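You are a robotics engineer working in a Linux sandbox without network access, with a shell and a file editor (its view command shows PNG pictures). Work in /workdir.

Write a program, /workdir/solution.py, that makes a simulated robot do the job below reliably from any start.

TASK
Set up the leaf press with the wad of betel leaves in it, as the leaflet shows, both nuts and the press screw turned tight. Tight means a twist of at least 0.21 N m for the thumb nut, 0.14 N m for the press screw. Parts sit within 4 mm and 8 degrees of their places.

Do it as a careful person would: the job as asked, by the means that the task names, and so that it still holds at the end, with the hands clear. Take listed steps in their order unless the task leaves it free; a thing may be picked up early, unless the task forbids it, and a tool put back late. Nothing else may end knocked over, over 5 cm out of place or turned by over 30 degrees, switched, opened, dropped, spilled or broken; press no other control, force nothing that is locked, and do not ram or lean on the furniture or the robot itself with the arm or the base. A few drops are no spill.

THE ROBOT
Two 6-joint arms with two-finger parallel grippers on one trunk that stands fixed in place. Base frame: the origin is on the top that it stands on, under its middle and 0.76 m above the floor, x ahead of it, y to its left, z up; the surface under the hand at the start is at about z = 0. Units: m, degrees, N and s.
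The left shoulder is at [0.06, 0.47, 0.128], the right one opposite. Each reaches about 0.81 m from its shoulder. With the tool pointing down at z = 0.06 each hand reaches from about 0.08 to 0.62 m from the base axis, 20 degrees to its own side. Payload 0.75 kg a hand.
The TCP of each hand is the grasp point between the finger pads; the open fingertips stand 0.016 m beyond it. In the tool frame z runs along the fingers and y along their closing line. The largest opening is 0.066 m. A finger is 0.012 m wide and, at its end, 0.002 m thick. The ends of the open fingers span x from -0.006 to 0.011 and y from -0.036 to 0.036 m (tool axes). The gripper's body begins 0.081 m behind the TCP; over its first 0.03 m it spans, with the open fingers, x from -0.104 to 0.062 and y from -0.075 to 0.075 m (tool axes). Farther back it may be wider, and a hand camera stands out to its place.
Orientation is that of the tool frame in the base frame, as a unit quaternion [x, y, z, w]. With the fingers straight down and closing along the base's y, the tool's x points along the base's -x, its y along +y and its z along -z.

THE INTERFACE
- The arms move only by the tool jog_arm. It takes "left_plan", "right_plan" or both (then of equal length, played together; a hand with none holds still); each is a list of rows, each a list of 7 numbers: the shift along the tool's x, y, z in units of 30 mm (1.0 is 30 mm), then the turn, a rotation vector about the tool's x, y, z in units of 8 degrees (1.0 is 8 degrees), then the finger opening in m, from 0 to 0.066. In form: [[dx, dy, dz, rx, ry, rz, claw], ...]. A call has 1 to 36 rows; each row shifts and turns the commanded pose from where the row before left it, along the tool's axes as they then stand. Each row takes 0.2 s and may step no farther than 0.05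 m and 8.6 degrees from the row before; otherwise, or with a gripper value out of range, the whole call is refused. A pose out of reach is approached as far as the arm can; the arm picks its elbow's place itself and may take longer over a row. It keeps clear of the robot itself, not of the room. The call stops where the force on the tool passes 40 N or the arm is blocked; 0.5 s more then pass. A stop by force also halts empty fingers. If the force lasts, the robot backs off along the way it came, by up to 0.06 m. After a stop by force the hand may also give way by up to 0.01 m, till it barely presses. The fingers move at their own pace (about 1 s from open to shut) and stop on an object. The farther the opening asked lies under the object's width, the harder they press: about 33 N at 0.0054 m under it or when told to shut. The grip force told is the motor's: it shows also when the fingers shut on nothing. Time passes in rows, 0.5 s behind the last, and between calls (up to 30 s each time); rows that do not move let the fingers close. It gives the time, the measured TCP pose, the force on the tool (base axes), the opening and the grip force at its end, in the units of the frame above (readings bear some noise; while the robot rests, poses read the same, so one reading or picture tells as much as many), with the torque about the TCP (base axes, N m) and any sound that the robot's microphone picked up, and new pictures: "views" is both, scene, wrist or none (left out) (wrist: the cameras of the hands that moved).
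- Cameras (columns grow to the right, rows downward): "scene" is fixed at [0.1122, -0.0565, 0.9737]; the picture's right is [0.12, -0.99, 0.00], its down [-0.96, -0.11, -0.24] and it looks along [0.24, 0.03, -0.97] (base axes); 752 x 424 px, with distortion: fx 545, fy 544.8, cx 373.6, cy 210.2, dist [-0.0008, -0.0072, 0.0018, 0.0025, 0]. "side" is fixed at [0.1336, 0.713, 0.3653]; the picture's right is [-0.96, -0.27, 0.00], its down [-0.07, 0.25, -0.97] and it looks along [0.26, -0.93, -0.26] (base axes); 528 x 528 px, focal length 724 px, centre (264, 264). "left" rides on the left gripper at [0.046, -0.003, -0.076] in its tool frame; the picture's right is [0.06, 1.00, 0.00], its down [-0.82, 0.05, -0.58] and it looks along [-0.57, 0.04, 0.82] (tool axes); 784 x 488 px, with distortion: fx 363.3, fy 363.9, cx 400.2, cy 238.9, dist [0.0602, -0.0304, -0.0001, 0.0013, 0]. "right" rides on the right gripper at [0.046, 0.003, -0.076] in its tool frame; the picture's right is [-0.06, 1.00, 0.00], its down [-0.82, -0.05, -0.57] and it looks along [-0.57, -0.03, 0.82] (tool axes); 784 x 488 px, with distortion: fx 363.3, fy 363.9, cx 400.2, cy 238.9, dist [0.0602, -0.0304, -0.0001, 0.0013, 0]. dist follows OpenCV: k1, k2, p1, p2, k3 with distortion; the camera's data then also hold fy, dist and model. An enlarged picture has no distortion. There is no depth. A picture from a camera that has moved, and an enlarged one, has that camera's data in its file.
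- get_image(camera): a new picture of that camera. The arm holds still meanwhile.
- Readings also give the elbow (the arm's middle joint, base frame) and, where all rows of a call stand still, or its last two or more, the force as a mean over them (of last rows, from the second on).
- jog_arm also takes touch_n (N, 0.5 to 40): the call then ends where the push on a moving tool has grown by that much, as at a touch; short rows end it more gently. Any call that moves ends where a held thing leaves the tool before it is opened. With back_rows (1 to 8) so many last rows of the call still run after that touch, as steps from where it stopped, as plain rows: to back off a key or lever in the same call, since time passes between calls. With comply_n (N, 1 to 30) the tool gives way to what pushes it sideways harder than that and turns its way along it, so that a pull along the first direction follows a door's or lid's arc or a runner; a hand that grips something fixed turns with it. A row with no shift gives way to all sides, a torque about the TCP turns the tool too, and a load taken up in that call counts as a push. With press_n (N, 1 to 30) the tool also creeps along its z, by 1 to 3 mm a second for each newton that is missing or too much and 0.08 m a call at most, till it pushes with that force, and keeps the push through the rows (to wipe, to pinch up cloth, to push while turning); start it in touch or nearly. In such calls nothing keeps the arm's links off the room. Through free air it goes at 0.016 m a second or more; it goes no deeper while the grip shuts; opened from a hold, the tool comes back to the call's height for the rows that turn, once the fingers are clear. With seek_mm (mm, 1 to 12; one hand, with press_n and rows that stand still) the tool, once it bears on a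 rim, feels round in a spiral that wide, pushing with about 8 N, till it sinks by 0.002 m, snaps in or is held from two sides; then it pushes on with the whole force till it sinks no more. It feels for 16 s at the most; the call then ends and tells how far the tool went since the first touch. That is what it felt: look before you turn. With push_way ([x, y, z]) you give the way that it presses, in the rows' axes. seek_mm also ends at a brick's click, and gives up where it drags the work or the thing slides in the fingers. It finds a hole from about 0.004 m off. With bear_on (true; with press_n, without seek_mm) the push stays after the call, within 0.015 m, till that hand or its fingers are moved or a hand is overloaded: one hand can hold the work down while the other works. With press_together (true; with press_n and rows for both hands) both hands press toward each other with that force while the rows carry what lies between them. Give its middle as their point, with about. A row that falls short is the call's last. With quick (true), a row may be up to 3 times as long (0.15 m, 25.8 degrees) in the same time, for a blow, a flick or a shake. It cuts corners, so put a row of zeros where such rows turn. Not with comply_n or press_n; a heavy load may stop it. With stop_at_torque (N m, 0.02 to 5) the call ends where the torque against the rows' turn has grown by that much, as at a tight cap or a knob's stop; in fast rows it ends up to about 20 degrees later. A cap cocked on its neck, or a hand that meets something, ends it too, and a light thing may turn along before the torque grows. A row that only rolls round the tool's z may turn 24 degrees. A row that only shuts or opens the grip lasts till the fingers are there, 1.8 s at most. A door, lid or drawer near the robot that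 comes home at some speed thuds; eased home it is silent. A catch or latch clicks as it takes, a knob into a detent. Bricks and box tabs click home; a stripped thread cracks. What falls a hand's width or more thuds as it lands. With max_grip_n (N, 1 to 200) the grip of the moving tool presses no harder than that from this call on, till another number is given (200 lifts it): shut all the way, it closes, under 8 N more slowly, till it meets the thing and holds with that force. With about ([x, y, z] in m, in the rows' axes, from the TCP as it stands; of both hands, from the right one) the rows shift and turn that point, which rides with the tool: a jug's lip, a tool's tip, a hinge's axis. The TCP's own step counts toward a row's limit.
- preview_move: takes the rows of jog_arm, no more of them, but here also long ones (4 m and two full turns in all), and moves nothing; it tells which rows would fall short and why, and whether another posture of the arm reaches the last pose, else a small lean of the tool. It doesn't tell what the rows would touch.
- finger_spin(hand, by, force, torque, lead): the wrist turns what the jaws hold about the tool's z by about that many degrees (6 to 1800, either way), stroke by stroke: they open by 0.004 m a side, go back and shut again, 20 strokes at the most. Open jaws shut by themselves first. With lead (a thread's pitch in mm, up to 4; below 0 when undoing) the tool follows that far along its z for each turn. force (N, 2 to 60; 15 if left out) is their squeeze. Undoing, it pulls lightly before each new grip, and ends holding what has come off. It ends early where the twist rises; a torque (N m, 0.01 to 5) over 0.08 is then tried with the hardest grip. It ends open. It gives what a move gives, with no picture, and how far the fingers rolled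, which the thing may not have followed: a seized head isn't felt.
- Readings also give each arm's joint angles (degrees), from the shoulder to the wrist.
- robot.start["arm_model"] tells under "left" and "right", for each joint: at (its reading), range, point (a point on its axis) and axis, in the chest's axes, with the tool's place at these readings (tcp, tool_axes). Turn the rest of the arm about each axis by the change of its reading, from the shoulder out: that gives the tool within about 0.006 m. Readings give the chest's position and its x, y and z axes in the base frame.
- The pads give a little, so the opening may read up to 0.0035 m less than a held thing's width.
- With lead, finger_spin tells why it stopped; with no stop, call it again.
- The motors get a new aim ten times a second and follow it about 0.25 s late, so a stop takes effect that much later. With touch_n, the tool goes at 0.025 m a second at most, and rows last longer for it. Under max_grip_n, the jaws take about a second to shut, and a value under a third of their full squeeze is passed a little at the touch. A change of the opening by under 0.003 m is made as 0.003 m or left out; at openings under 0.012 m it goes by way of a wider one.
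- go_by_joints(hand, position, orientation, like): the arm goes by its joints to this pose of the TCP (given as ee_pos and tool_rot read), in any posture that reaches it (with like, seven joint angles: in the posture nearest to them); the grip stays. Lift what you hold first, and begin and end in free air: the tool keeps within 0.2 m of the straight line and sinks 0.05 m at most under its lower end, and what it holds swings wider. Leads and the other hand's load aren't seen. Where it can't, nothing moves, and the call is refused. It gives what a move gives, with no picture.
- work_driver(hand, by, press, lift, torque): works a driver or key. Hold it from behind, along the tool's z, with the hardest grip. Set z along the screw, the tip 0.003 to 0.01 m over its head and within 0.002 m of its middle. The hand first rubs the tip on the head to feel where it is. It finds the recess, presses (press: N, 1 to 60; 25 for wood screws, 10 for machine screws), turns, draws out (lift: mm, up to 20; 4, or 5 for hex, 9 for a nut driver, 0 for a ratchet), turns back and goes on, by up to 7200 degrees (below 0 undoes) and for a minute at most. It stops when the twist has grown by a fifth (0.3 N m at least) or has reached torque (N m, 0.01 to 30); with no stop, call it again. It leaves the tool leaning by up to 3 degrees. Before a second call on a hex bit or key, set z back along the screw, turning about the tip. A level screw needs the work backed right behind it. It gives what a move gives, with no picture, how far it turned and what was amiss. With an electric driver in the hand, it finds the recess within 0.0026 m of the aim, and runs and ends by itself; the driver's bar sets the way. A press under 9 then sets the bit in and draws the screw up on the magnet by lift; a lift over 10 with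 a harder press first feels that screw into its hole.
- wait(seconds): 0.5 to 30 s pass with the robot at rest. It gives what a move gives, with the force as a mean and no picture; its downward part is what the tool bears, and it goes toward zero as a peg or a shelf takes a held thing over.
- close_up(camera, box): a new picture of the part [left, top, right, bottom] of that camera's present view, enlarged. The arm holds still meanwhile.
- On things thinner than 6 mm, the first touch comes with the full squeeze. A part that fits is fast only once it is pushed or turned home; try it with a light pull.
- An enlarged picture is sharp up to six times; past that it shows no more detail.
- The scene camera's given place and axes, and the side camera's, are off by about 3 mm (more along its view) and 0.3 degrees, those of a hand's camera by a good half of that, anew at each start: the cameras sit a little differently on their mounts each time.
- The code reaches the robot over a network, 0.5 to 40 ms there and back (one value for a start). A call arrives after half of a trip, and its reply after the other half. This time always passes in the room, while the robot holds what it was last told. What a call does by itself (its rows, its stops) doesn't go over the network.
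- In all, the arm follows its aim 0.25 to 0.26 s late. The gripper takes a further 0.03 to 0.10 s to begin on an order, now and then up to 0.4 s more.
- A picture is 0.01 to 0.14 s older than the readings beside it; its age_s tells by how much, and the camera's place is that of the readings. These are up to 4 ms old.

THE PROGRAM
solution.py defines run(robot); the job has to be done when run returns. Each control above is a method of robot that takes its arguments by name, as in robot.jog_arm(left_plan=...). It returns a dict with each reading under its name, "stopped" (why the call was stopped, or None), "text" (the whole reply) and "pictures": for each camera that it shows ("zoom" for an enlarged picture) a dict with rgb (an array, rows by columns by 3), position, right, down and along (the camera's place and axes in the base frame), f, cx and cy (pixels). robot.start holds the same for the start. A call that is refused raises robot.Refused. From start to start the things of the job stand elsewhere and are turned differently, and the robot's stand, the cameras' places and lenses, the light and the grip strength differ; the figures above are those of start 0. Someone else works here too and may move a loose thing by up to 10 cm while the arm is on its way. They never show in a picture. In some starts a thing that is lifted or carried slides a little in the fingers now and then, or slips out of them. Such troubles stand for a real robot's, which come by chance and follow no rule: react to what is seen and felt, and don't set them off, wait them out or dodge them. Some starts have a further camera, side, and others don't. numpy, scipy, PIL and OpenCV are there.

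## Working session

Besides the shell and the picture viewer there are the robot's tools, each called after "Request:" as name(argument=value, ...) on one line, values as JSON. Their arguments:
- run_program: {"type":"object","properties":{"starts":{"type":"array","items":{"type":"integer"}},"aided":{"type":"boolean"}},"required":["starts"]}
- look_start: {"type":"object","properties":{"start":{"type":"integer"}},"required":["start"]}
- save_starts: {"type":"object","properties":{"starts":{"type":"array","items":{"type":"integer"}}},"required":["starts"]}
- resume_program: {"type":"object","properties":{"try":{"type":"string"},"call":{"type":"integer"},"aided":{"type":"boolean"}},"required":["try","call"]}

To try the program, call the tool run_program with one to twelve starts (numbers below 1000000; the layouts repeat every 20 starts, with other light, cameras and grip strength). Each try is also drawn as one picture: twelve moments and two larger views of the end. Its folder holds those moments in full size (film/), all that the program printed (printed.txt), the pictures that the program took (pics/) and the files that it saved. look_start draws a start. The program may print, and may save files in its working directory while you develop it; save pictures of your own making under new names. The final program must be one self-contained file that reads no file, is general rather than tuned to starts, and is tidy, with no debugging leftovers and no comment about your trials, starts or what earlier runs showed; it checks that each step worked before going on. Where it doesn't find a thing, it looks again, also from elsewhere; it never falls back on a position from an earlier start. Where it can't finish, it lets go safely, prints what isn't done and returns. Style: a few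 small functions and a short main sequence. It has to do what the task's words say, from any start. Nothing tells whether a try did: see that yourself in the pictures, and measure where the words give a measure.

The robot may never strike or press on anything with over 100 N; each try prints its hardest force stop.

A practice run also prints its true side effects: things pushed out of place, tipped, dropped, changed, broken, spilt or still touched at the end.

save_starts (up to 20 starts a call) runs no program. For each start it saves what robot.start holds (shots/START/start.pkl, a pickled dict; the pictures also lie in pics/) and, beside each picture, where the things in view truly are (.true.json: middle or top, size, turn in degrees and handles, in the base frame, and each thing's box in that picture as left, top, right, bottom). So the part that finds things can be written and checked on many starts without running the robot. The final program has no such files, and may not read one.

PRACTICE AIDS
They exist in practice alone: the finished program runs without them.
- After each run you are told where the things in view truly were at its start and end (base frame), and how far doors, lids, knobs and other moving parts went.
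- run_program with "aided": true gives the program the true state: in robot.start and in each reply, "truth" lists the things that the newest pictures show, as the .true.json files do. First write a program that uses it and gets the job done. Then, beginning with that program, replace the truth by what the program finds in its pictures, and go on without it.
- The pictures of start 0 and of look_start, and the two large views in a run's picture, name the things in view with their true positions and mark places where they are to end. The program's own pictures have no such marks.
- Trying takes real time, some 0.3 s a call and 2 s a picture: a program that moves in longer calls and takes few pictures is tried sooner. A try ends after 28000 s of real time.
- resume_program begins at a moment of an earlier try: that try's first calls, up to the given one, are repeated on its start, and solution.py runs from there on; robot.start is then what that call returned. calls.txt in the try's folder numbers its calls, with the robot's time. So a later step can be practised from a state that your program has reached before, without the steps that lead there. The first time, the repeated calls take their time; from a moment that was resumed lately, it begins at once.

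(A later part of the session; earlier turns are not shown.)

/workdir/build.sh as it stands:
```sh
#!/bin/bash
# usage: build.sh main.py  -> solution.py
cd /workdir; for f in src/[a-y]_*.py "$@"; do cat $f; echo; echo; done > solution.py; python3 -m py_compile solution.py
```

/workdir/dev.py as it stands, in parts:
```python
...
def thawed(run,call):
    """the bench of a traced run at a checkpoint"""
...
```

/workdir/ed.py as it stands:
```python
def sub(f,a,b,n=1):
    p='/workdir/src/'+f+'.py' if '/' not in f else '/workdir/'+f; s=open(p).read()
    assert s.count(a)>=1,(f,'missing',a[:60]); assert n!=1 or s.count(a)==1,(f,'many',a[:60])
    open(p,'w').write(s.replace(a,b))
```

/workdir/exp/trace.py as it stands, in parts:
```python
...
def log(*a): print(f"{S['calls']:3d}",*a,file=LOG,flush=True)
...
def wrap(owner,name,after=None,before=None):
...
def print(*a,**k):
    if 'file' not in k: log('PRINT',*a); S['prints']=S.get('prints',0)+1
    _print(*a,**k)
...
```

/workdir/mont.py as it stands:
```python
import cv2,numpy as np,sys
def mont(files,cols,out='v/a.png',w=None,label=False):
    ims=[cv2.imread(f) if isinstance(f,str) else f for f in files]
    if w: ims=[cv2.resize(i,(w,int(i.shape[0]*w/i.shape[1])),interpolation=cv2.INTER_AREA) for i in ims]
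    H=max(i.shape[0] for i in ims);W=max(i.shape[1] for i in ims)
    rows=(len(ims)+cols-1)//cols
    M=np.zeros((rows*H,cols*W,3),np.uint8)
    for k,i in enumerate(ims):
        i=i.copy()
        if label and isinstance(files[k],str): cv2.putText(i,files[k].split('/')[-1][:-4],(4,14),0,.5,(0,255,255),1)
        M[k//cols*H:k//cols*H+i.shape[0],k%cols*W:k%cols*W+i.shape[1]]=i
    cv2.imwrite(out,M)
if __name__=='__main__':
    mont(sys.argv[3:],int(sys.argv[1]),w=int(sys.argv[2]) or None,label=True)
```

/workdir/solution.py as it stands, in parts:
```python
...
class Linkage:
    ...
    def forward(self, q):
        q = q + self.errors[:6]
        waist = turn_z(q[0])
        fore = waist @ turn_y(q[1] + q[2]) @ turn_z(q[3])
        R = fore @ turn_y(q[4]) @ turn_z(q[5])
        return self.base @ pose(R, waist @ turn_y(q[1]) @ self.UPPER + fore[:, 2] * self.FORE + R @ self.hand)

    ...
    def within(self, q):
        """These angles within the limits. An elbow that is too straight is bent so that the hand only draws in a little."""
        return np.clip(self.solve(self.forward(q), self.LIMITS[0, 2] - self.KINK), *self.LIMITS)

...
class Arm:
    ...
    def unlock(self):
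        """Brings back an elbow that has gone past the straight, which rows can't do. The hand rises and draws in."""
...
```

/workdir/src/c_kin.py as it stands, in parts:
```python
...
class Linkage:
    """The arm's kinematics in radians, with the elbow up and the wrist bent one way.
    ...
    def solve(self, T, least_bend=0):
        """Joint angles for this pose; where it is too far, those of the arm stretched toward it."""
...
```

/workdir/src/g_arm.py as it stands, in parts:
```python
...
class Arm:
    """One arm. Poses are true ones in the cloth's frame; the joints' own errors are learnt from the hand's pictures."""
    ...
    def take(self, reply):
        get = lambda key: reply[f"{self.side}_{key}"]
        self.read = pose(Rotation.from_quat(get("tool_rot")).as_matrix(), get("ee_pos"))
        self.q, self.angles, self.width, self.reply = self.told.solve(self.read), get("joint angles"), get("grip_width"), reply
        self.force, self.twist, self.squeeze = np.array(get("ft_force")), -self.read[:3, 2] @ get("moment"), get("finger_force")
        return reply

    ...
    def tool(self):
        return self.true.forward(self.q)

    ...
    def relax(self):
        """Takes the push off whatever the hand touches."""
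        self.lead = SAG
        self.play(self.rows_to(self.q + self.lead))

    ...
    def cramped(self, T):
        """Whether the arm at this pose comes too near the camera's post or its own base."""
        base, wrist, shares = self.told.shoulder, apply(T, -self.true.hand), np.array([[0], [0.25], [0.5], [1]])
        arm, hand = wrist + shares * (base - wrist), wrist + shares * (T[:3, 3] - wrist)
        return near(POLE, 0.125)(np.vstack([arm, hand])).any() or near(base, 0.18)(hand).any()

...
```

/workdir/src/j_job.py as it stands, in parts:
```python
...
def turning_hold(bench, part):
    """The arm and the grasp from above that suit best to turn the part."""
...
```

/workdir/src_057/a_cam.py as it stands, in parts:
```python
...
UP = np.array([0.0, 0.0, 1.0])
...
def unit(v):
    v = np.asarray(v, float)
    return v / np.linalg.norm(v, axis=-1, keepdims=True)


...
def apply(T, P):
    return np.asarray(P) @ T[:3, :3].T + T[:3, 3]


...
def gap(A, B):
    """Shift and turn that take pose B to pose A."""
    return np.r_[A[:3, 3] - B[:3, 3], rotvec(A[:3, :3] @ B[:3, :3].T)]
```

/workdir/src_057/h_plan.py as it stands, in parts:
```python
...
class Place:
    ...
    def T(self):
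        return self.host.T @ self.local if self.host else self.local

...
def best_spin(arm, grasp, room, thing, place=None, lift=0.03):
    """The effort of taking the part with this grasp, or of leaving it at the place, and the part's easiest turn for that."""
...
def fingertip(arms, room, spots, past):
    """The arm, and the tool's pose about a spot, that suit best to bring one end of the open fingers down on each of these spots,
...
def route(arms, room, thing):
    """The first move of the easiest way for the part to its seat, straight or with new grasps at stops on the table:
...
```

```bash
cd /workdir && cat > exp/unlock.py <<'EOF'
def run(robot):
    np.set_printoptions(suppress=True,precision=1)
    arm = Arm(robot, "left")
    def do(label, *moves):
        out = unit(apply(arm.read, -arm.told.hand) - arm.told.shoulder); up = unit(UP - out * out[2])
        rows = [[*map(float, (o * out + u * up) / 30 @ arm.read[:3, :3]), 0, 0, 0, arm.claw] for o, u in moves]
        r = arm.take(robot.jog_arm(left_plan=rows))
        print(label, np.array(arm.angles)[[1,3,5]], arm.read[:3,3]*1000, (r["stopped"] or "")[:50], [v[:6]+v[-40:-17] for k, v in r.items() if "reach" in k])
    do("up", (0, 15), (0, 15))
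    for i in range(4):
        do("out 3", (3, 0))
    do("down", (0, -15), (-15, -5), (-10, 0))
    for i in range(3):
        do("out", (20, 0), (0, 0))
        do(" up+in", (0, 20), (-10, 0))
        do(" out", (10, 0), (0, 0))
        do(" down+in", (0, -15), (-10, -5), (-10, 0))
EOF
./build.sh exp/unlock.py
```

```text
(no output)
```

Request:
resume_program(try="057_start213", call=144)

```text
start 213: the program ran to its end; ended at 244 s after 18 calls; force stops 0; side effects: none; picture: runs/067_start213/film.png
truly, at the start (base frame, m): leaf press frame middle [0.277, -0.048, 0.072], turned -97.0 degrees; juice beaker middle [0.131, 0.13, 0.031], turned -77.0 degrees; strainer basket middle [0.25, 0.151, 0.033], turned -5.0 degrees; betel leaf wad middle [0.348, 0.178, 0.017], turned 11.0 degrees; piston middle [0.435, 0.084, 0.027], turned -151.0 degrees; crossbar middle [0.204, -0.263, 0.025], turned -2.0 degrees; thumb nut middle [0.182, -0.175, 0.011], turned 161.0 degrees; thumb nut middle [0.393, -0.264, 0.015], turned -130.0 degrees; press screw middle [0.312, -0.201, 0.029], turned 88.0 degrees; strainer board middle [0.305, 0.15, 0.004], turned -90.0 degrees; crossbar board middle [0.274, -0.237, 0.017], turned -92.0 degrees; steel cup of fennel seeds middle [0.33, -0.35, 0.02], turned -90.0 degrees; steel cup of rock sugar middle [0.42, -0.355, 0.02], turned -90.0 degrees; leaflet middle [0.597, -0.082, 0.133], turned -90.0 degrees; fresh betel leaf middle [0.347, 0.316, 0.005], its own corners [[0.309, 0.355, 0.005], [0.295, 0.306, 0.006], [0.352, 0.29, 0.005], [0.366, 0.337, 0.004]], 100% lying open; fresh betel leaf middle [0.271, 0.355, 0.005], its own corners [[0.247, 0.298, 0.004], [0.305, 0.304, 0.005], [0.275, 0.42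, 0.004], [0.271, 0.42, 0.004]], 100% lying open
truly, at the end (base frame, m): leaf press frame middle [0.277, -0.048, 0.072], turned -97.0 degrees; juice beaker middle [0.277, -0.049, 0.042], turned -51.0 degrees; strainer basket middle [0.277, -0.05, 0.063], turned 8.0 degrees; betel leaf wad middle [0.28, -0.048, 0.051], turned 8.0 degrees; piston middle [0.435, 0.084, 0.027], turned -151.0 degrees; crossbar middle [0.204, -0.263, 0.025], turned -2.0 degrees; thumb nut middle [0.182, -0.175, 0.011], turned 161.0 degrees; thumb nut middle [0.393, -0.264, 0.015], turned -130.0 degrees; press screw middle [0.312, -0.201, 0.029], turned 88.0 degrees; strainer board middle [0.305, 0.15, 0.004], turned -90.0 degrees; crossbar board middle [0.274, -0.237, 0.017], turned -92.0 degrees; steel cup of cardamom pods middle [0.365, -0.435, 0.02], turned -90.0 degrees; steel cup of fennel seeds middle [0.33, -0.35, 0.02], turned -90.0 degrees; side plate middle [0.26, -0.635, 0.01], turned -90.0 degrees; steel cup of rock sugar middle [0.42, -0.355, 0.02], turned -90.0 degrees; leaflet middle [0.597, -0.082, 0.133], turned -90.0 degrees
up [ 63.4   2.4 122.2] [270.8 -27.8 135. ]  []
out 3 [ 63.4   2.4 122.2] [270.8 -27.8 134.9]  []
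out 3 [ 63.4   2.4 122.2] [270.7 -27.9 134.8]  []
out 3 [ 63.4   2.4 124. ] [268.4 -21.9 135.6]  []
out 3 [ 62.2   2.3 125.8] [267.1 -16.  148. ]  []
down [ 62.2   2.4 125.1] [267.2 -18.2 147.6]  []
out [ 62.2   2.4 125.1] [267.1 -18.3 147.7]  []
 up+in [ 62.2   2.4 125.1] [267.1 -18.3 147.8]  []
 out [ 62.2   2.4 125.1] [267.  -18.3 147.9]  []
 down+in [ 62.1   2.4 125.1] [267.  -18.4 147.9]  []
out [ 62.1   2.4 125.1] [266.9 -18.4 148. ]  []
 up+in [ 62.1   2.4 125.1] [266.9 -18.4 148.1]  []
 out [ 62.1   2.4 125.1] [266.9 -18.4 148.1]  []
 down+in [ 62.1   2.4 125.1] [267.1 -18.7 148.5]  []
out [ 62.1   2.4 125. ] [267.1 -18.7 148.6]  []
 up+in [ 62.1   2.4 125. ] [267.  -18.7 148.6]  []
 out [ 62.1   2.4 125. ] [267.  -18.7 148.7]  []
 down+in [ 62.1   2.4 125. ] [266.9 -18.8 148.8]  []
```

```bash
cd /workdir && cat > exp/unlock.py <<'EOF'
def run(robot):
    np.set_printoptions(suppress=True,precision=1)
    arm = Arm(robot, "left")
    def do(label, *moves):
        out = unit(apply(arm.read, -arm.told.hand) - arm.told.shoulder); up = unit(UP - out * out[2])
        rows = [[*map(float, (o * out + u * up) / 30 @ arm.read[:3, :3]), 0, 0, 0, arm.claw] for o, u in moves]
        r = arm.take(robot.jog_arm(left_plan=rows))
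        print(label, np.array(arm.angles)[[1,3,5]], arm.read[:3,3]*1000, (r["stopped"] or "")[:50], [v[:6]+v[-40:-17] for k, v in r.items() if "reach" in k])
    for k in range(3):
        for i in range(10):
            do("out 5", (5, 0))
            if 8 < arm.angles[3] < 14: break
        do("down+in", (0, -8), (-6, 0), (-6, 0))
        do("  out", (13, 0), (0, 0))
        do("  up+in", (0, 15), (-6, 0), (-6, 0))
        if arm.angles[3] > 11: break
EOF
./build.sh exp/unlock.py
```

```text
(no output)
```

Request:
resume_program(try="057_start213", call=144)

```text
start 213: the program ran to its end; ended at 251 s after 29 calls; force stops 0; side effects: none; picture: runs/068_start213/film.png
truly, at the start (base frame, m): leaf press frame middle [0.277, -0.048, 0.072], turned -97.0 degrees; juice beaker middle [0.131, 0.13, 0.031], turned -77.0 degrees; strainer basket middle [0.25, 0.151, 0.033], turned -5.0 degrees; betel leaf wad middle [0.348, 0.178, 0.017], turned 11.0 degrees; piston middle [0.435, 0.084, 0.027], turned -151.0 degrees; crossbar middle [0.204, -0.263, 0.025], turned -2.0 degrees; thumb nut middle [0.182, -0.175, 0.011], turned 161.0 degrees; thumb nut middle [0.393, -0.264, 0.015], turned -130.0 degrees; press screw middle [0.312, -0.201, 0.029], turned 88.0 degrees; strainer board middle [0.305, 0.15, 0.004], turned -90.0 degrees; crossbar board middle [0.274, -0.237, 0.017], turned -92.0 degrees; steel cup of fennel seeds middle [0.33, -0.35, 0.02], turned -90.0 degrees; steel cup of rock sugar middle [0.42, -0.355, 0.02], turned -90.0 degrees; leaflet middle [0.597, -0.082, 0.133], turned -90.0 degrees; fresh betel leaf middle [0.347, 0.316, 0.005], its own corners [[0.309, 0.355, 0.005], [0.295, 0.306, 0.006], [0.352, 0.29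, 0.005], [0.366, 0.337, 0.004]], 100% lying open; fresh betel leaf middle [0.271, 0.355, 0.005], its own corners [[0.247, 0.298, 0.004], [0.305, 0.304, 0.005], [0.275, 0.42, 0.004], [0.271, 0.42, 0.004]], 100% lying open
truly, at the end (base frame, m): leaf press frame middle [0.277, -0.048, 0.072], turned -97.0 degrees; juice beaker middle [0.277, -0.049, 0.042], turned -51.0 degrees; strainer basket middle [0.277, -0.05, 0.063], turned 8.0 degrees; betel leaf wad middle [0.28, -0.048, 0.051], turned 8.0 degrees; piston middle [0.435, 0.084, 0.027], turned -151.0 degrees; crossbar middle [0.204, -0.263, 0.025], turned -2.0 degrees; thumb nut middle [0.182, -0.175, 0.011], turned 161.0 degrees; thumb nut middle [0.393, -0.264, 0.015], turned -130.0 degrees; press screw middle [0.312, -0.201, 0.029], turned 88.0 degrees; crossbar board middle [0.274, -0.237, 0.017], turned -92.0 degrees; strainer board middle [0.305, 0.15, 0.004], turned -90.0 degrees; steel cup of cardamom pods middle [0.365, -0.435, 0.02], turned -90.0 degrees; steel cup of fennel seeds middle [0.33, -0.35, 0.02], turned -90.0 degrees; side plate middle [0.26, -0.635, 0.01], turned -90.0 degrees; steel cup of rock sugar middle [0.42, -0.355, 0.02], turned -90.0 degrees; leaflet middle [0.597, -0.082, 0.133], turned -90.0 degrees
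out 5 [ 63.4   2.4 122.2] [270.9 -27.8 135.1]  []
out 5 [ 63.5   2.4 122.8] [270.  -25.8 134.8]  []
out 5 [ 63.5   2.4 122.8] [270.  -25.8 134.7]  []
out 5 [ 63.5   2.4 122.8] [269.9 -25.8 134.5]  []
out 5 [ 63.5   2.3 121.3] [272.3 -30.8 133.5]  []
out 5 [ 63.5   2.3 121.3] [272.4 -30.9 133.5]  []
out 5 [ 63.5   2.3 120. ] [273.5 -35.3 133. ]  []
out 5 [ 63.5   2.3 118.7] [275.  -39.3 132.9]  []
out 5 [ 60.7   7.8 115.1] [276.4 -43.7 134.1]  []
out 5 [ 60.5   8.2 114.9] [276.4 -43.8 133.8]  ['row 1 tched; short by 0.005 m']
down+in [ 63.1   2.4 118.2] [275.8 -40.8 136.1]  []
  out [ 61.    8.7 113.8] [277.5 -46.5 126.1]  []
  up+in [ 61.7   2.3 119.4] [273.7 -36.8 150.6]  []
out 5 [ 61.7   2.3 119.4] [273.7 -36.8 150.4]  []
out 5 [ 60.7   6.6 116.4] [275.4 -41.2 140.2]  []
out 5 [ 59.4   9.  115.1] [275.3 -41.8 141. ]  ['row 1 tched; short by 0.004 m']
down+in [ 62.3   2.3 118.8] [274.3 -39.1 144. ]  []
  out [ 61.3   6.5 115.6] [276.3 -43.8 133.8]  []
  up+in [ 61.    2.3 120.4] [272.3 -33.  157.6]  []
out 5 [ 61.    2.3 120.3] [272.4 -33.4 157.6]  []
out 5 [ 60.8   3.1 118.7] [274.2 -38.1 154.7]  []
out 5 [ 59.9   6.6 116.9] [274.4 -39.4 148. ]  ['row 1 tched; short by 0.004 m']
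out 5 [ 59.8   6.6 116.9] [274.4 -39.4 148.1]  ['row 1 tched; short by 0.005 m']
out 5 [ 59.8   6.7 116.9] [274.3 -39.4 148.2]  ['row 1 tched; short by 0.005 m']
out 5 [ 59.8   6.7 116.9] [274.3 -39.4 148.3]  ['row 1 tched; short by 0.005 m']
out 5 [ 58.3   9.4 115.3] [274.6 -40.2 149.4]  ['row 1 tched; short by 0.004 m']
down+in [ 61.7   2.4 119.3] [274.1 -37.1 150.1]  []
  out [ 59.6   8.6 115. ] [275.6 -42.6 141.1]  []
  up+in [ 46.6  31.6 105. ] [269.7 -29.2 153. ]  []
```

```bash
cd /workdir && ./py -c "
from ed import sub
sub('g_arm','np.radians([0, -14, 18, 0, -4, 0])','np.radians([0, -40, 35, 0, 5, 0])')
sub('g_arm','aim = self.told.within(self.q) + np.radians([0, -40, 35, 0, 5, 0])','aim = self.told.within(self.q + np.radians([0, -42, 40, 0, 2, 0]))')
" ; cat > exp/unlock.py <<'EOF'
def run(robot):
    np.set_printoptions(suppress=True,precision=1)
    robot.start["pictures"] = robot.get_image(camera="left")["pictures"]
    arm = Arm(robot, "left")
    show = lambda s: print(s, arm.angles, arm.read[:3,3]*1000, arm.reply["clock"], arm.reply["stopped"], arm.told.forward(arm.aim)[:3,3]*1000)
    show("start")
    arm.unlock(); show("unlocked")
    if arm.angles[3] < 11: arm.unlock(); show("unlocked")
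EOF
./build.sh exp/unlock.py; grep -n "42, 40" solution.py
```

```text
994:        aim = self.told.within(self.q + np.radians([0, -42, 40, 0, 2, 0]))
```

Request:
resume_program(try="057_start213", call=146)

```text
start 213: the program ran to its end; ended at 232 s after 2 calls; force stops 0; side effects: none; picture: runs/069_start213/film.png
truly, at the start (base frame, m): leaf press frame middle [0.277, -0.048, 0.072], turned -97.0 degrees; juice beaker middle [0.131, 0.13, 0.031], turned -77.0 degrees; strainer basket middle [0.25, 0.151, 0.033], turned -5.0 degrees; betel leaf wad middle [0.348, 0.178, 0.017], turned 11.0 degrees; piston middle [0.435, 0.084, 0.027], turned -151.0 degrees; crossbar middle [0.204, -0.263, 0.025], turned -2.0 degrees; thumb nut middle [0.182, -0.175, 0.011], turned 161.0 degrees; thumb nut middle [0.393, -0.264, 0.015], turned -130.0 degrees; press screw middle [0.312, -0.201, 0.029], turned 88.0 degrees; strainer board middle [0.305, 0.15, 0.004], turned -90.0 degrees; crossbar board middle [0.274, -0.237, 0.017], turned -92.0 degrees; steel cup of fennel seeds middle [0.33, -0.35, 0.02], turned -90.0 degrees; steel cup of rock sugar middle [0.42, -0.355, 0.02], turned -90.0 degrees; leaflet middle [0.597, -0.082, 0.133], turned -90.0 degrees; fresh betel leaf middle [0.347, 0.316, 0.005], its own corners [[0.309, 0.355, 0.005], [0.295, 0.306, 0.006], [0.352, 0.29, 0.005], [0.366, 0.337, 0.004]], 100% lying open; fresh betel leaf middle [0.271, 0.355, 0.005], its own corners [[0.247, 0.298, 0.004], [0.305, 0.304, 0.005], [0.275, 0.42, 0.004], [0.271, 0.42, 0.004]], 100% lying open
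truly, at the end (base frame, m): leaf press frame middle [0.277, -0.048, 0.072], turned -97.0 degrees; juice beaker middle [0.277, -0.049, 0.042], turned -51.0 degrees; strainer basket middle [0.277, -0.05, 0.063], turned 8.0 degrees; betel leaf wad middle [0.28, -0.048, 0.051], turned 8.0 degrees; piston middle [0.435, 0.084, 0.027], turned -151.0 degrees; crossbar middle [0.204, -0.263, 0.025], turned -2.0 degrees; thumb nut middle [0.182, -0.175, 0.011], turned 161.0 degrees; thumb nut middle [0.393, -0.264, 0.015], turned -130.0 degrees; press screw middle [0.312, -0.201, 0.029], turned 88.0 degrees; steel cup of cardamom pods middle [0.365, -0.435, 0.02], turned -90.0 degrees; steel cup of fennel seeds middle [0.33, -0.35, 0.02], turned -90.0 degrees; strainer board middle [0.305, 0.15, 0.004], turned -90.0 degrees; side plate middle [0.26, -0.635, 0.01], turned -90.0 degrees; steel cup of rock sugar middle [0.42, -0.355, 0.02], turned -90.0 degrees; lid middle [0.55, -0.48, 0.093], turned -102.0 degrees; crossbar board middle [0.274, -0.237, 0.017], turned -92.0 degrees
start [65.4, 63.2, 0.0, 3.0, 5.4, 121.8, 115.9] [271.3 -28.1 133.5] 229.7 stopped in row 3 (left hand): the arm was blocked; the commanded pose is now the measured one [271.3 -28.1 133.5]
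unlocked [65.1, 14.9, 0.0, 59.1, 5.2, 115.7, 115.5] [209.5 110.2 289.2] 231.6 None [206.2 114.4 299.9]
```

```bash
cd /workdir && cat > /tmp/e4.py <<'EOF'
from ed import sub
sub('j_job', '''        if np.radians(arm.angles[3]) < Linkage.KINK:
            arm.unlock()
        else:
            arm.relax()
''','''        arm.relax()
''')
sub('j_job', '''        if arm.tool[2, 3] < 0.23:
''','''        if arm.overstretched:
            arm.unlock()
        elif arm.tool[2, 3] < 0.23:
''')
sub('g_arm', '''    def calibrate(self, view):''','''    @property
    def overstretched(self):
        return np.radians(self.angles[3]) < Linkage.KINK

    def calibrate(self, view):''')
sub('g_arm', '''            plan = [[float(v) for v in row] for row in rows[i:i + 36]]
''','''            plan, bent = [[float(v) for v in row] for row in rows[i:i + 36]], not self.overstretched
''')
sub('g_arm', '''short = any("out of reach" in key for key in self.reply)''','''short = any("out of reach" in key for key in self.reply) or (bent and self.overstretched)''')
sub('g_arm', '''"""Brings back an elbow that has gone past the straight, which rows can't do. The hand rises and draws in."""''',
 '''"""Brings back an elbow that has gone past the straight. That takes a long move, up and toward the shoulder."""''')
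EOF
./py /tmp/e4.py; ./build.sh; ls *.py exp; cat t_mc2.py; cat py
```

```text
dev.py
e.py
e1.py
ed.py
mk_set.py
mont.py
solution.py
solution_057.py
t1.py
t_begin.py
t_body.py
t_body2.py
t_body3.py
t_cal1.py
t_cal2.py
t_col.py
t_dbg.py
t_det.py
t_det2.py
t_dim.py
t_dim2.py
t_dim3.py
t_drop.py
t_ecc.py
t_ecc2.py
t_fin.py
t_fin2.py
t_force.py
t_fr.py
t_fr2.py
t_fr3.py
t_fr4.py
t_fr5.py
t_hand.py
t_hand2.py
t_held.py
t_hist.py
t_hy.py
t_in.py
t_in2.py
t_insp.py
t_isum.py
t_learn.py
t_loc.py
t_mask.py
t_mc.py
t_mc2.py
t_n1.py
t_n2.py
t_n3.py
t_n4.py
t_n5.py
t_plan.py
t_reach.py
t_reach2.py
t_route.py
t_s1.py
t_s2.py
t_s3.py
t_s4.py
t_s5.py
t_s6.py
t_s7.py
t_s8.py
t_s9.py
t_scan.py
t_scan2.py
t_scr.py
t_scr2.py
t_self.py
t_show.py
t_sq.py
t_stat.py
t_stud.py
t_stud2.py
t_stud3.py
t_take.py
t_tmp.py
t_v.py
t_wad.py
t_wad2.py
t_wad3.py
t_why.py
t_why2.py
t_z.py
tab.py

exp:
body.py
calib.py
collect.py
common.py
drag.py
drop.py
first.py
phys.py
phys2.py
phys_job.py
servo.py
servo2.py
servo3.py
stretch.py
t1.py
topple.py
topple2.py
trace.py
unlock.py
w1.py
wad.py
wadonly.py
x1.py
xbase.py
# share of random resting poses near the start pose that leave no grasp: t_mc2.py kind n
from dev import *
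kind,n=sys.argv[1],int(sys.argv[2]); rng=np.random.default_rng(1)
runs={}
for run in sorted(os.listdir('runs')):
    if int(run[:3])>=39 and os.path.exists(f'runs/{run}/cloth.pkl') and f'MOUNT {kind}' in open(f'runs/{run}/log.txt').read() and 'MOUNT beaker' in open(f'runs/{run}/log.txt').read(): runs[int(run.split('start')[1])%20]=run
E=[]; bad=[]
for lay,run in sorted(runs.items()):
    log=open(f'runs/{run}/log.txt').read().split('\n')
    ck=[int(l.split()[0]) for l in log if f'MOUNT {kind}' in l][0]
    B,order=thawed(run,ck); part=[p for p in order if p.kind==kind and not p.seated][0]
    if part.T is None: continue
    home=part.middle; room=B.room(part); G=grasps(kind)
    for i in range(n):
        for _ in range(500):
            a=rng.uniform(0,7); spot=home+rng.uniform(0,.1)*np.array([np.cos(a),np.sin(a),0]); spot[2]=0
            angle=rng.choice({'screw':(90,90,90,71),'nut':(0,0,0,90,180),'crossbar':(0,0,0,90)}.get(kind,(0,0,0,0)+LOOKS[kind][3][:1]))
            T=resting(kind,angle,rng.uniform(0,7),spot); P=apply(T,part.shape.points); lo,hi=room.ground(P)
            if hi<min(.009,lo+.001) and room.between_boards(spot+0) and P[:,0].max()<room.far: break
        else: continue
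        part.T=lifted(T,hi); e=np.inf
        for g in G:
            e=min(e,*[best_spin(a,g,room,part)[0] for a in B.arms])
            if e<1: break
        E.append(e)
        if e>9: bad.append((run,ck,part.T)); print(lay,angle,np.round(part.middle[:2]*1000),'frame',np.round(B.frame.T[:2,3]*1000),end='; ')
E=np.array(E); print('\n',kind,len(E),'none',(E>9).mean(),'tight',((E>2.4)&(E<9)).mean())
pickle.dump(bad,open(f'/tmp/bad_{kind}.pkl','wb'))
#!/bin/bash
cd /workdir; PYTHONPATH=/workdir:$PYTHONPATH exec python3 "$@"
```

```bash
cd /workdir && head -30 dev.py; nproc; cat > t_lim.py <<'EOF'
# routes with the old and the new elbow limit, at every recorded mount
from dev import *
import multiprocessing as mp
runs={}
for run in sorted(os.listdir('runs')):
    if int(run[:3])>=39 and os.path.exists(f'runs/{run}/cloth.pkl') and all(f'MOUNT {k}' in open(f'runs/{run}/log.txt').read() for k in('beaker','screw')): runs[int(run.split('start')[1])%20]=run
new_strain=Arm.strain
def old_strain(self,T):
    spare=np.degrees(self.true.spare(self.true.solve(T))); spare[2]+=10*(np.degrees(self.true.solve(T)[2])<90)
    if (spare<(2,1,4,3,1,3)).any() or self.cramped(T): return np.inf
    return (np.clip(1-spare/(20,10,35,20,12,25),0,1)**2).sum()*2+1+T[2,2]
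def job(item):
    lay,run=item; out=[]
    for l in open(f'runs/{run}/log.txt').read().split('\n'):
        if '=== ' not in l: continue
        B,order=thawed(run,int(l.split()[0])); part=[p for p in order if not p.seated][0]
        if part.T is None: continue
        res=[]
        for Arm.strain in (old_strain,new_strain):
            try:
                room=B.room(part)
                if 'TIGHTEN' in l:
                    a,g=turning_hold(B,part); res.append((f'{a.side[0]}{g.lean:.0f}',best_spin(a,g,room,part,lift=0)[0]))
                else:
                    a,g,p=route(B.arms,room,part); s=f'{a.side[0]}{g.lean:.0f}{"S" if p is part.seat else "t"}'
                    if part.kind=='wad': s+=fingertip(B.arms,room,[apply(part.seat.T,UP*.018)],.005)[0].side[0]
                    res.append((s,best_spin(a,g,room,part,p)[0]))
            except Trouble as t: res.append(('NONE',9))
        if res[0][0]!=res[1][0] or res[1][1]>res[0][1]+.3: out.append(f"{l.split()[2][0]}{part.kind} {res[0][0]}/{res[0][1]:.1f}->{res[1][0]}/{res[1][1]:.1f}")
    return f"{lay} {np.round(B.frame.T[:2,3]*1000)} "+'; '.join(out)
with mp.Pool(4) as p:
    for s in p.imap(job,sorted(runs.items())): print(s,flush=True)
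EOF
OMP_NUM_THREADS=1 timeout 560 ./py t_lim.py
```

```text
import sys,pickle,json,glob,time,os
for f in sorted(glob.glob('/workdir/src/[a-y]_*.py')): exec(compile(open(f).read(),f,'exec'))
from mont import mont
np.set_printoptions(suppress=True,precision=2,linewidth=200,floatmode='fixed',sign=' ')
def draw(v,items,z=2,crop=False,txt=None):
    im=cv2.resize(v.rgb[:,:,::-1],None,fx=z,fy=z,interpolation=cv2.INTER_CUBIC)
    for sh,T in items:
        P,_=sh.edges(apply(inv(T),v.T[:3,3]),max(.0012,5/z*np.linalg.norm(T[:3,3]-v.T[:3,3])/v.K[0,0]))
        uv=(v.project(apply(T,P))+.5)*z-.5
        for p in np.round(uv).astype(int):
            if 0<=p[0]<im.shape[1]-1 and 0<=p[1]<im.shape[0]-1: im[p[1]:p[1]+2,p[0]:p[0]+2]=(255,0,255)
    if crop:
        c=(uv.min(0)+uv.max(0))/2; h=int((uv.max(0)-uv.min(0)).max()*.58)+4
        im=cv2.getRectSubPix(im,(2*h,2*h),(float(int(c[0])+.5),float(int(c[1])+.5)))
        im=cv2.resize(im,(crop,crop),interpolation=cv2.INTER_AREA)
    if txt: cv2.putText(im,txt,(3,14),0,.45,(0,255,255),1)
    return im
def Rz(a): return rot([0,0,np.radians(a)])
def load(path):
    def un(o):
        if isinstance(o,(tuple,list)) and len(o)==2 and isinstance(o[0],str) and o[0]=='view':
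            v=View.__new__(View); v.slopes=v.greens=None; v.__dict__.update(o[1]); v.white=getattr(v,'white',None) if hasattr(v,'white') else grey_of(v.rgb); return v
        if isinstance(o,(list,tuple)): return [un(x) for x in o]
        if isinstance(o,dict): return {k:un(v) for k,v in o.items()}
        return o
    return un(pickle.load(open(path,'rb')))
def looks(run):
    """(keep entry, View) for each hand look of a traced run"""
    K=pickle.load(open(f'/workdir/runs/{run}/keep.pkl','rb'))
    fs=[f for f in sorted(glob.glob(f'/workdir/runs/{run}/pics/*.json'),key=lambda f:int(os.path.basename(f).split('_')[0])) if f.endswith(('left.json','right.json')) and not os.path.basename(f).startswith('000')]
2
0 [322.00 -37.00] Tnut l0/0.1->r0/0.0
1 [ 242.00   60.00] 
2 [338.00 -64.00] 
3 [295.00  -8.00] Tscrew l0/0.1->r0/0.0
4 [256.00 -41.00] 
5 [ 282.00    9.00] Mcrossbar r15S/0.1->r0S/0.1; Tscrew l0/0.1->r0/0.0
7 [286.00 -14.00] Tscrew r0/0.1->l0/0.0
8 [ 295.00    1.00] Mcrossbar r15S/0.1->r0S/0.1
9 [ 257.00 -100.00] Mbasket r15S/0.1->l15S/0.1
10 [ 361.00   48.00] Mbeaker l15S/0.3->l0S/0.1
11 [ 346.00   36.00] 
12 [ 323.00   58.00] 
13 [273.00 -47.00] 
14 [ 279.00   30.00] Tscrew l0/0.1->r0/0.0
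15 [ 295.00   22.00] 
16 [ 298.00 -117.00] 
17 [295.00 -44.00] 
18 [ 243.00   47.00] 
19 [245.00 -56.00] 
```

```bash
cd /workdir && ./py -c "
from ed import sub
sub('g_arm','(20, 10, 18, 20, 12, 25)','(20, 10, 25, 20, 12, 25)')" && OMP_NUM_THREADS=1 timeout 560 ./py t_lim.py | grep -v "\] $"; cat > /tmp/w.py <<'EOF'
from dev import *
L=Linkage(np.array([.06,.47,.128])); rng=np.random.default_rng(0); worst=0; bad=0
for _ in range(20000):
    q=rng.uniform(*L.LIMITS); d=abs(L.within(q)-q).max()
    if d>1e-6:
        bad+=1
        w=apply(L.forward(q),-L.hand)-L.shoulder
        worst=max(worst,w[:2]@(np.cos(q[0]),np.sin(q[0])))
print('changed',bad,'largest forward wrist distance among them',worst)
q=np.radians([-64,55,16,-20,111,-133]); print(np.degrees(L.within(q)),gap(L.forward(L.within(q)),L.forward(q))*1000)
EOF
./py /tmp/w.py
```

```text
0 [322.00 -37.00] Mwad l0Sl/0.6->l15Sl/1.1
10 [ 361.00   48.00] Mbeaker l15S/0.3->l0S/0.1
13 [273.00 -47.00] Mwad l0Sl/0.4->l0Sl/0.7
15 [ 295.00   22.00] Mnut r20S/0.3->r35S/0.2
17 [295.00 -44.00] Mbeaker l0S/0.2->l15S/0.3
19 [245.00 -56.00] Mwad l0Sl/0.6->l0Sl/1.0
changed 5609 largest forward wrist distance among them 0
[ -64.00   51.04   24.00  -19.53  107.20 -131.56] [-1.32  2.71 -1.18  0.00  0.00  0.00]
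```

```bash
cd /workdir && ./py -c "
from ed import sub
sub('g_arm','(20, 10, 25, 20, 12, 25)','(20, 10, 21, 20, 12, 25)')
sub('c_kin','''        return np.clip(self.solve(self.forward(q), self.LIMITS[0, 2] - self.KINK), *self.LIMITS)''','''        least = self.LIMITS[0, 2]
        return np.clip(q if q[2] > least else self.solve(self.forward(q), least - self.KINK), *self.LIMITS)''')" && OMP_NUM_THREADS=1 timeout 560 ./py t_lim.py | grep -v "\] $"; ./py /tmp/w.py
cat > exp/stretch.py <<'EOF'
def _pl(r,m,c,arm,rows,**k):
    if arm.angles[3]<26: log('      ELBOW',c,len(rows),arm.angles[3],'aim',round(np.degrees(arm.aim[2]),1))
wrap(Arm,'play',_pl)
EOF
./build.sh exp/trace.py exp/stretch.py
```

```text
0 [322.00 -37.00] Mwad l0Sl/0.6->l0Sl/1.0; Tnut l0/0.1->r0/0.0
5 [ 282.00    9.00] Mcrossbar r15S/0.1->r0S/0.1; Tscrew l0/0.1->r0/0.0
8 [ 295.00    1.00] Mcrossbar r15S/0.1->r0S/0.1
10 [ 361.00   48.00] Mbeaker l15S/0.3->l0S/0.1
changed 0 largest forward wrist distance among them 0
[ -64.00   51.04   24.00  -19.53  107.20 -131.56] [-1.32  2.71 -1.18  0.00  0.00  0.00]
```

Request:
run_program(starts=[220,233,219,217,209], aided=true)

```text
start 220: the program ran to its end; ended at 1379 s after 861 calls; force stops 0; side effects: none; picture: runs/070_start220/film.png
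truly, at the start (base frame, m): leaf press frame middle [0.325, -0.035, 0.072], turned -57.0 degrees; juice beaker middle [0.239, 0.132, 0.034], turned 110.0 degrees; strainer basket middle [0.321, 0.149, 0.033], turned -89.0 degrees; betel leaf wad middle [0.485, 0.177, 0.017], turned 10.0 degrees; piston middle [0.474, 0.084, 0.027], turned 63.0 degrees; crossbar middle [0.2, -0.274, 0.019], turned 168.0 degrees; thumb nut middle [0.378, -0.257, 0.015], turned 36.0 degrees; thumb nut middle [0.393, -0.191, 0.015], turned -28.0 degrees; press screw middle [0.5, -0.254, 0.029], turned 112.0 degrees; steel cup of fennel seeds middle [0.38, -0.35, 0.02], turned -90.0 degrees; crossbar board middle [0.355, -0.238, 0.017], turned -90.0 degrees; strainer board middle [0.346, 0.15, 0.004], turned -89.0 degrees; steel cup of rock sugar middle [0.47, -0.355, 0.02], turned -90.0 degrees; steel cup of cardamom pods middle [0.415, -0.435, 0.02], turned -90.0 degrees; lid middle [0.6, -0.48, 0.093], turned -102.0 degrees; fresh betel leaf middle [0.397, 0.316, 0.005], its own corners [[0.359, 0.355, 0.005], [0.345, 0.306, 0.006], [0.402, 0.29, 0.005], [0.416, 0.337, 0.004]], 100% lying open
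truly, at the end (base frame, m): leaf press frame middle [0.321, -0.038, 0.072], turned -56.0 degrees; juice beaker middle [0.32, -0.038, 0.042], turned 120.0 degrees; strainer basket middle [0.319, -0.038, 0.063], turned -71.0 degrees; betel leaf wad middle [0.319, -0.038, 0.051], turned -58.0 degrees; piston middle [0.319, -0.038, 0.082], turned 32.0 degrees; crossbar middle [0.32, -0.038, 0.124], turned 124.0 degrees; thumb nut middle [0.286, 0.014, 0.134], turned 35.0 degrees; thumb nut middle [0.355, -0.089, 0.134], turned -24.0 degrees; press screw middle [0.32, -0.038, 0.138], turned 174.0 degrees; napkin middle [0.31, 0.585, 0.002], its own corners [[0.233, 0.653, 0.001], [0.232, 0.647, 0.002], [0.237, 0.648, 0.003], [0.239, 0.65, 0.004]], 27% lying open; steel cup of cardamom pods middle [0.415, -0.435, 0.02], turned -90.0 degrees; fresh betel leaf middle [0.321, 0.355, 0.005], its own corners [[0.297, 0.298, 0.004], [0.355, 0.304, 0.005], [0.325, 0.42, 0.004], [0.321, 0.42, 0.004]], 100% lying open; fresh betel leaf middle [0.399, 0.394, 0.005], its own corners [[0.341, 0.411, 0.004], [0.356, 0.352, 0.006], [0.412, 0.362, 0.005], [0.395, 0.429, 0.004]], 100% lying open; steel cup of fennel seeds middle [0.38, -0.35, 0.02], turned -90.0 degrees; steel thali middle [0.37, 0.36, 0.012], turned -90.0 degrees; side plate middle [0.31, -0.635, 0.01], turned -90.0 degrees
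Trying again: the nut doesn't go in.
Trying again: the nut isn't where it was.

start 233: the program ran to its end; ended at 1279 s after 803 calls; force stops 0; side effects: none; picture: runs/070_start233/film.png
truly, at the start (base frame, m): leaf press frame middle [0.277, -0.048, 0.072], turned -97.0 degrees; juice beaker middle [0.131, 0.13, 0.031], turned -77.0 degrees; strainer basket middle [0.25, 0.151, 0.033], turned -5.0 degrees; betel leaf wad middle [0.348, 0.178, 0.017], turned 11.0 degrees; piston middle [0.435, 0.084, 0.027], turned -151.0 degrees; crossbar middle [0.204, -0.263, 0.025], turned -2.0 degrees; thumb nut middle [0.182, -0.175, 0.011], turned 161.0 degrees; thumb nut middle [0.393, -0.264, 0.015], turned -130.0 degrees; press screw middle [0.312, -0.201, 0.029], turned 88.0 degrees; strainer board middle [0.305, 0.15, 0.004], turned -90.0 degrees; crossbar board middle [0.274, -0.237, 0.017], turned -92.0 degrees; steel cup of fennel seeds middle [0.33, -0.35, 0.02], turned -90.0 degrees; fresh betel leaf middle [0.347, 0.316, 0.005], its own corners [[0.309, 0.355, 0.005], [0.295, 0.306, 0.006], [0.352, 0.29, 0.005], [0.366, 0.337, 0.004]], 100% lying open; fresh betel leaf middle [0.271, 0.355, 0.005], its own corners [[0.247, 0.298, 0.004], [0.305, 0.304, 0.005], [0.275, 0.42, 0.004], [0.271, 0.42, 0.004]], 100% lying open; steel cup of rock sugar middle [0.42, -0.355, 0.02], turned -90.0 degrees; steel thali middle [0.32, 0.36, 0.012], turned -90.0 degrees
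truly, at the end (base frame, m): leaf press frame middle [0.281, -0.054, 0.072], turned -101.0 degrees; juice beaker middle [0.281, -0.053, 0.042], turned 169.0 degrees; strainer basket middle [0.282, -0.052, 0.063], turned -13.0 degrees; betel leaf wad middle [0.283, -0.053, 0.051], turned 125.0 degrees; piston middle [0.282, -0.051, 0.082], turned -174.0 degrees; crossbar middle [0.281, -0.055, 0.124], turned -102.0 degrees; thumb nut middle [0.293, 0.007, 0.134], turned 122.0 degrees; thumb nut middle [0.269, -0.115, 0.134], turned -118.0 degrees; press screw middle [0.281, -0.055, 0.138], turned 145.0 degrees; steel cup of cardamom pods middle [0.365, -0.435, 0.02], turned -90.0 degrees; steel cup of fennel seeds middle [0.33, -0.35, 0.02], turned -90.0 degrees; fresh betel leaf middle [0.349, 0.394, 0.005], its own corners [[0.291, 0.411, 0.004], [0.306, 0.352, 0.006], [0.362, 0.362, 0.005], [0.345, 0.429, 0.004]], 100% lying open; napkin middle [0.26, 0.585, 0.002], its own corners [[0.183, 0.653, 0.001], [0.182, 0.647, 0.002], [0.187, 0.648, 0.003], [0.189, 0.65, 0.004]], 27% lying open; fresh betel leaf middle [0.271, 0.355, 0.005], its own corners [[0.247, 0.298, 0.004], [0.305, 0.304, 0.005], [0.275, 0.42, 0.004], [0.271, 0.42, 0.004]], 100% lying open; steel thali middle [0.32, 0.36, 0.012], turned -90.0 degrees; side plate middle [0.26, -0.635, 0.01], turned -90.0 degrees

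start 219: the program ran to its end; ended at 1377 s after 856 calls; force stops 0; side effects: none; picture: runs/070_start219/film.png
truly, at the start (base frame, m): leaf press frame middle [0.25, -0.059, 0.072], turned 80.0 degrees; juice beaker middle [0.249, 0.131, 0.034], turned -86.0 degrees; strainer basket middle [0.343, 0.096, 0.033], turned -29.0 degrees; betel leaf wad middle [0.428, 0.126, 0.017], turned -14.0 degrees; piston middle [0.483, 0.146, 0.03], turned -86.0 degrees; crossbar middle [0.281, -0.261, 0.025], turned -1.0 degrees; thumb nut middle [0.488, -0.281, 0.015], turned 50.0 degrees; thumb nut middle [0.279, -0.188, 0.015], turned 114.0 degrees; press screw middle [0.398, -0.217, 0.029], turned 141.0 degrees; strainer board middle [0.364, 0.138, 0.004], turned -86.0 degrees; crossbar board middle [0.351, -0.234, 0.017], turned -91.0 degrees; steel cup of fennel seeds middle [0.38, -0.35, 0.02], turned -90.0 degrees; steel cup of rock sugar middle [0.47, -0.355, 0.02], turned -90.0 degrees; steel cup of cardamom pods middle [0.415, -0.435, 0.02], turned -90.0 degrees; fresh betel leaf middle [0.397, 0.316, 0.005], its own corners [[0.359, 0.355, 0.005], [0.345, 0.306, 0.006], [0.402, 0.29, 0.005], [0.416, 0.337, 0.004]], 100% lying open; fresh betel leaf middle [0.321, 0.355, 0.005], its own corners [[0.297, 0.298, 0.004], [0.355, 0.304, 0.005], [0.324, 0.42, 0.004], [0.321, 0.42, 0.004]], 100% lying open
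truly, at the end (base frame, m): leaf press frame middle [0.251, -0.06, 0.072], turned 79.0 degrees; juice beaker middle [0.251, -0.06, 0.042], turned -99.0 degrees; strainer basket middle [0.251, -0.061, 0.063], turned -112.0 degrees; betel leaf wad middle [0.253, -0.059, 0.051], turned -177.0 degrees; piston middle [0.252, -0.061, 0.082], turned -91.0 degrees; crossbar middle [0.251, -0.061, 0.124], turned -100.0 degrees; thumb nut middle [0.262, 0.001, 0.134], turned 100.0 degrees; thumb nut middle [0.239, -0.121, 0.134], turned 152.0 degrees; press screw middle [0.251, -0.061, 0.138], turned -139.0 degrees; napkin middle [0.31, 0.585, 0.002], its own corners [[0.233, 0.653, 0.001], [0.232, 0.647, 0.002], [0.237, 0.648, 0.003], [0.239, 0.65, 0.004]], 27% lying open; steel cup of cardamom pods middle [0.415, -0.435, 0.02], turned -90.0 degrees; fresh betel leaf middle [0.321, 0.355, 0.005], its own corners [[0.297, 0.298, 0.004], [0.355, 0.304, 0.005], [0.324, 0.42, 0.004], [0.321, 0.42, 0.004]], 100% lying open; steel cup of fennel seeds middle [0.38, -0.35, 0.02], turned -90.0 degrees; fresh betel leaf middle [0.399, 0.394, 0.005], its own corners [[0.341, 0.411, 0.004], [0.356, 0.352, 0.006], [0.412, 0.362, 0.005], [0.395, 0.429, 0.004]], 100% lying open; steel thali middle [0.37, 0.36, 0.012], turned -90.0 degrees; side plate middle [0.31, -0.635, 0.01], turned -90.0 degrees
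Trying again: the basket left the fingers.
Trying again: the nut left the fingers.
Trying again: the nut doesn't go in.
Trying again: the screw left the fingers.

start 217: the program ran to its end; ended at 589 s after 364 calls; force stops 0; side effects: press bar is still touched; picture: runs/070_start217/film.png
truly, at the start (base frame, m): leaf press frame middle [0.296, -0.051, 0.072], turned -112.0 degrees; juice beaker middle [0.189, 0.117, 0.034], turned 93.0 degrees; strainer basket middle [0.295, 0.136, 0.033], turned -89.0 degrees; betel leaf wad middle [0.364, 0.12, 0.017], turned 173.0 degrees; piston middle [0.44, 0.138, 0.03], turned -89.0 degrees; crossbar middle [0.197, -0.296, 0.016], turned 0.0 degrees; thumb nut middle [0.154, -0.176, 0.008], turned -31.0 degrees; thumb nut middle [0.438, -0.285, 0.015], turned 89.0 degrees; press screw middle [0.341, -0.2, 0.029], turned 103.0 degrees; strainer board middle [0.32, 0.136, 0.004], turned -89.0 degrees; crossbar board middle [0.305, -0.238, 0.017], turned -90.0 degrees; fresh betel leaf middle [0.347, 0.316, 0.005], its own corners [[0.309, 0.355, 0.005], [0.295, 0.306, 0.006], [0.352, 0.29, 0.005], [0.366, 0.337, 0.004]], 100% lying open; steel cup of fennel seeds middle [0.33, -0.35, 0.02], turned -90.0 degrees; fresh betel leaf middle [0.271, 0.355, 0.005], its own corners [[0.247, 0.298, 0.004], [0.305, 0.304, 0.005], [0.274, 0.42, 0.004], [0.271, 0.42, 0.004]], 100% lying open; leaflet middle [0.599, -0.105, 0.133], turned -91.0 degrees; steel cup of rock sugar middle [0.42, -0.355, 0.02], turned -90.0 degrees
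truly, at the end (base frame, m): leaf press frame middle [0.296, -0.051, 0.072], turned -112.0 degrees; juice beaker middle [0.297, -0.051, 0.042], turned -57.0 degrees; strainer basket middle [0.296, -0.051, 0.063], turned -41.0 degrees; betel leaf wad middle [0.297, -0.048, 0.051], turned 102.0 degrees; piston middle [0.296, -0.05, 0.082], turned -81.0 degrees; crossbar middle [0.293, -0.056, 0.161], turned 68.0 degrees; thumb nut middle [0.154, -0.175, 0.008], turned -30.0 degrees; thumb nut middle [0.438, -0.285, 0.015], turned 89.0 degrees; press screw middle [0.341, -0.2, 0.029], turned 103.0 degrees; crossbar board middle [0.305, -0.237, 0.017], turned -90.0 degrees; strainer board middle [0.32, 0.136, 0.004], turned -89.0 degrees; napkin middle [0.26, 0.585, 0.002], its own corners [[0.183, 0.653, 0.001], [0.182, 0.647, 0.002], [0.187, 0.648, 0.003], [0.189, 0.65, 0.004]], 27% lying open; fresh betel leaf middle [0.349, 0.394, 0.005], its own corners [[0.291, 0.411, 0.004], [0.306, 0.352, 0.006], [0.362, 0.362, 0.005], [0.345, 0.429, 0.004]], 100% lying open; fresh betel leaf middle [0.271, 0.355, 0.005], its own corners [[0.247, 0.298, 0.004], [0.305, 0.304, 0.005], [0.274, 0.42, 0.004], [0.271, 0.42, 0.004]], 100% lying open; steel thali middle [0.32, 0.36, 0.012], turned -90.0 degrees; fresh betel leaf middle [0.347, 0.316, 0.005], its own corners [[0.309, 0.355, 0.005], [0.295, 0.306, 0.006], [0.352, 0.29, 0.005], [0.366, 0.337, 0.004]], 100% lying open
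Trying again: the crossbar left the fingers.
Trying again: the crossbar isn't where it was.
Trying again: the crossbar has slid in the fingers.
Trying again: the crossbar has slid in the fingers.
Trying again: the crossbar has slid in the fingers.
Trying again: the crossbar has slid in the fingers.
Trying again: the crossbar has slid in the fingers.
Trying again: the crossbar has slid in the fingers.
Trying again: the crossbar has slid in the fingers.
Trying again: the crossbar has slid in the fingers.
dev cap

start 209: the program ran to its end; ended at 1298 s after 819 calls; force stops 0; side effects: none; picture: runs/070_start209/film.png
truly, at the start (base frame, m): leaf press frame middle [0.259, -0.1, 0.072], turned -106.0 degrees; juice beaker middle [0.152, 0.082, 0.034], turned 126.0 degrees; strainer basket middle [0.272, 0.035, 0.031], turned 6.0 degrees; betel leaf wad middle [0.352, 0.069, 0.017], turned 24.0 degrees; piston middle [0.418, 0.083, 0.03], turned -115.0 degrees; crossbar middle [0.183, -0.353, 0.013], turned 170.0 degrees; thumb nut middle [0.324, -0.309, 0.015], turned -173.0 degrees; thumb nut middle [0.248, -0.237, 0.015], turned 24.0 degrees; press screw middle [0.422, -0.29, 0.029], turned -73.0 degrees; strainer board middle [0.303, 0.098, 0.004], turned -88.0 degrees; steel cup of rock sugar middle [0.42, -0.405, 0.02], turned -90.0 degrees; steel cup of fennel seeds middle [0.33, -0.4, 0.02], turned -90.0 degrees; steel cup of cardamom pods middle [0.365, -0.485, 0.02], turned -90.0 degrees; crossbar board middle [0.296, -0.291, 0.017], turned -91.0 degrees; lid middle [0.55, -0.53, 0.093], turned -102.0 degrees; fresh betel leaf middle [0.347, 0.266, 0.005], its own corners [[0.309, 0.305, 0.005], [0.295, 0.256, 0.006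], [0.352, 0.24, 0.005], [0.366, 0.287, 0.004]], 100% lying open
truly, at the end (base frame, m): leaf press frame middle [0.26, -0.101, 0.072], turned -108.0 degrees; juice beaker middle [0.26, -0.101, 0.042], turned 47.0 degrees; strainer basket middle [0.261, -0.101, 0.063], turned -11.0 degrees; betel leaf wad middle [0.262, -0.1, 0.051], turned -31.0 degrees; piston middle [0.26, -0.101, 0.082], turned 165.0 degrees; crossbar middle [0.258, -0.102, 0.124], turned -108.0 degrees; thumb nut middle [0.279, -0.042, 0.134], turned -175.0 degrees; thumb nut middle [0.24, -0.16, 0.134], turned 8.0 degrees; press screw middle [0.258, -0.102, 0.138], turned -72.0 degrees; steel cup of fennel seeds middle [0.33, -0.4, 0.02], turned -90.0 degrees; napkin middle [0.26, 0.535, 0.002], its own corners [[0.183, 0.603, 0.001], [0.182, 0.597, 0.002], [0.187, 0.598, 0.003], [0.189, 0.6, 0.004]], 27% lying open; steel cup of cardamom pods middle [0.365, -0.485, 0.02], turned -90.0 degrees; fresh betel leaf middle [0.349, 0.344, 0.005], its own corners [[0.291, 0.361, 0.004], [0.306, 0.302, 0.006], [0.362, 0.312, 0.005], [0.345, 0.379, 0.004]], 100% lying open; steel cup of rock sugar middle [0.42, -0.405, 0.02], turned -90.0 degrees; steel thali middle [0.32, 0.31, 0.012], turned -90.0 degrees; fresh betel leaf middle [0.271, 0.305, 0.005], its own corners [[0.247, 0.248, 0.004], [0.305, 0.254, 0.005], [0.275, 0.37, 0.004], [0.271, 0.37, 0.004]], 100% lying open
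```

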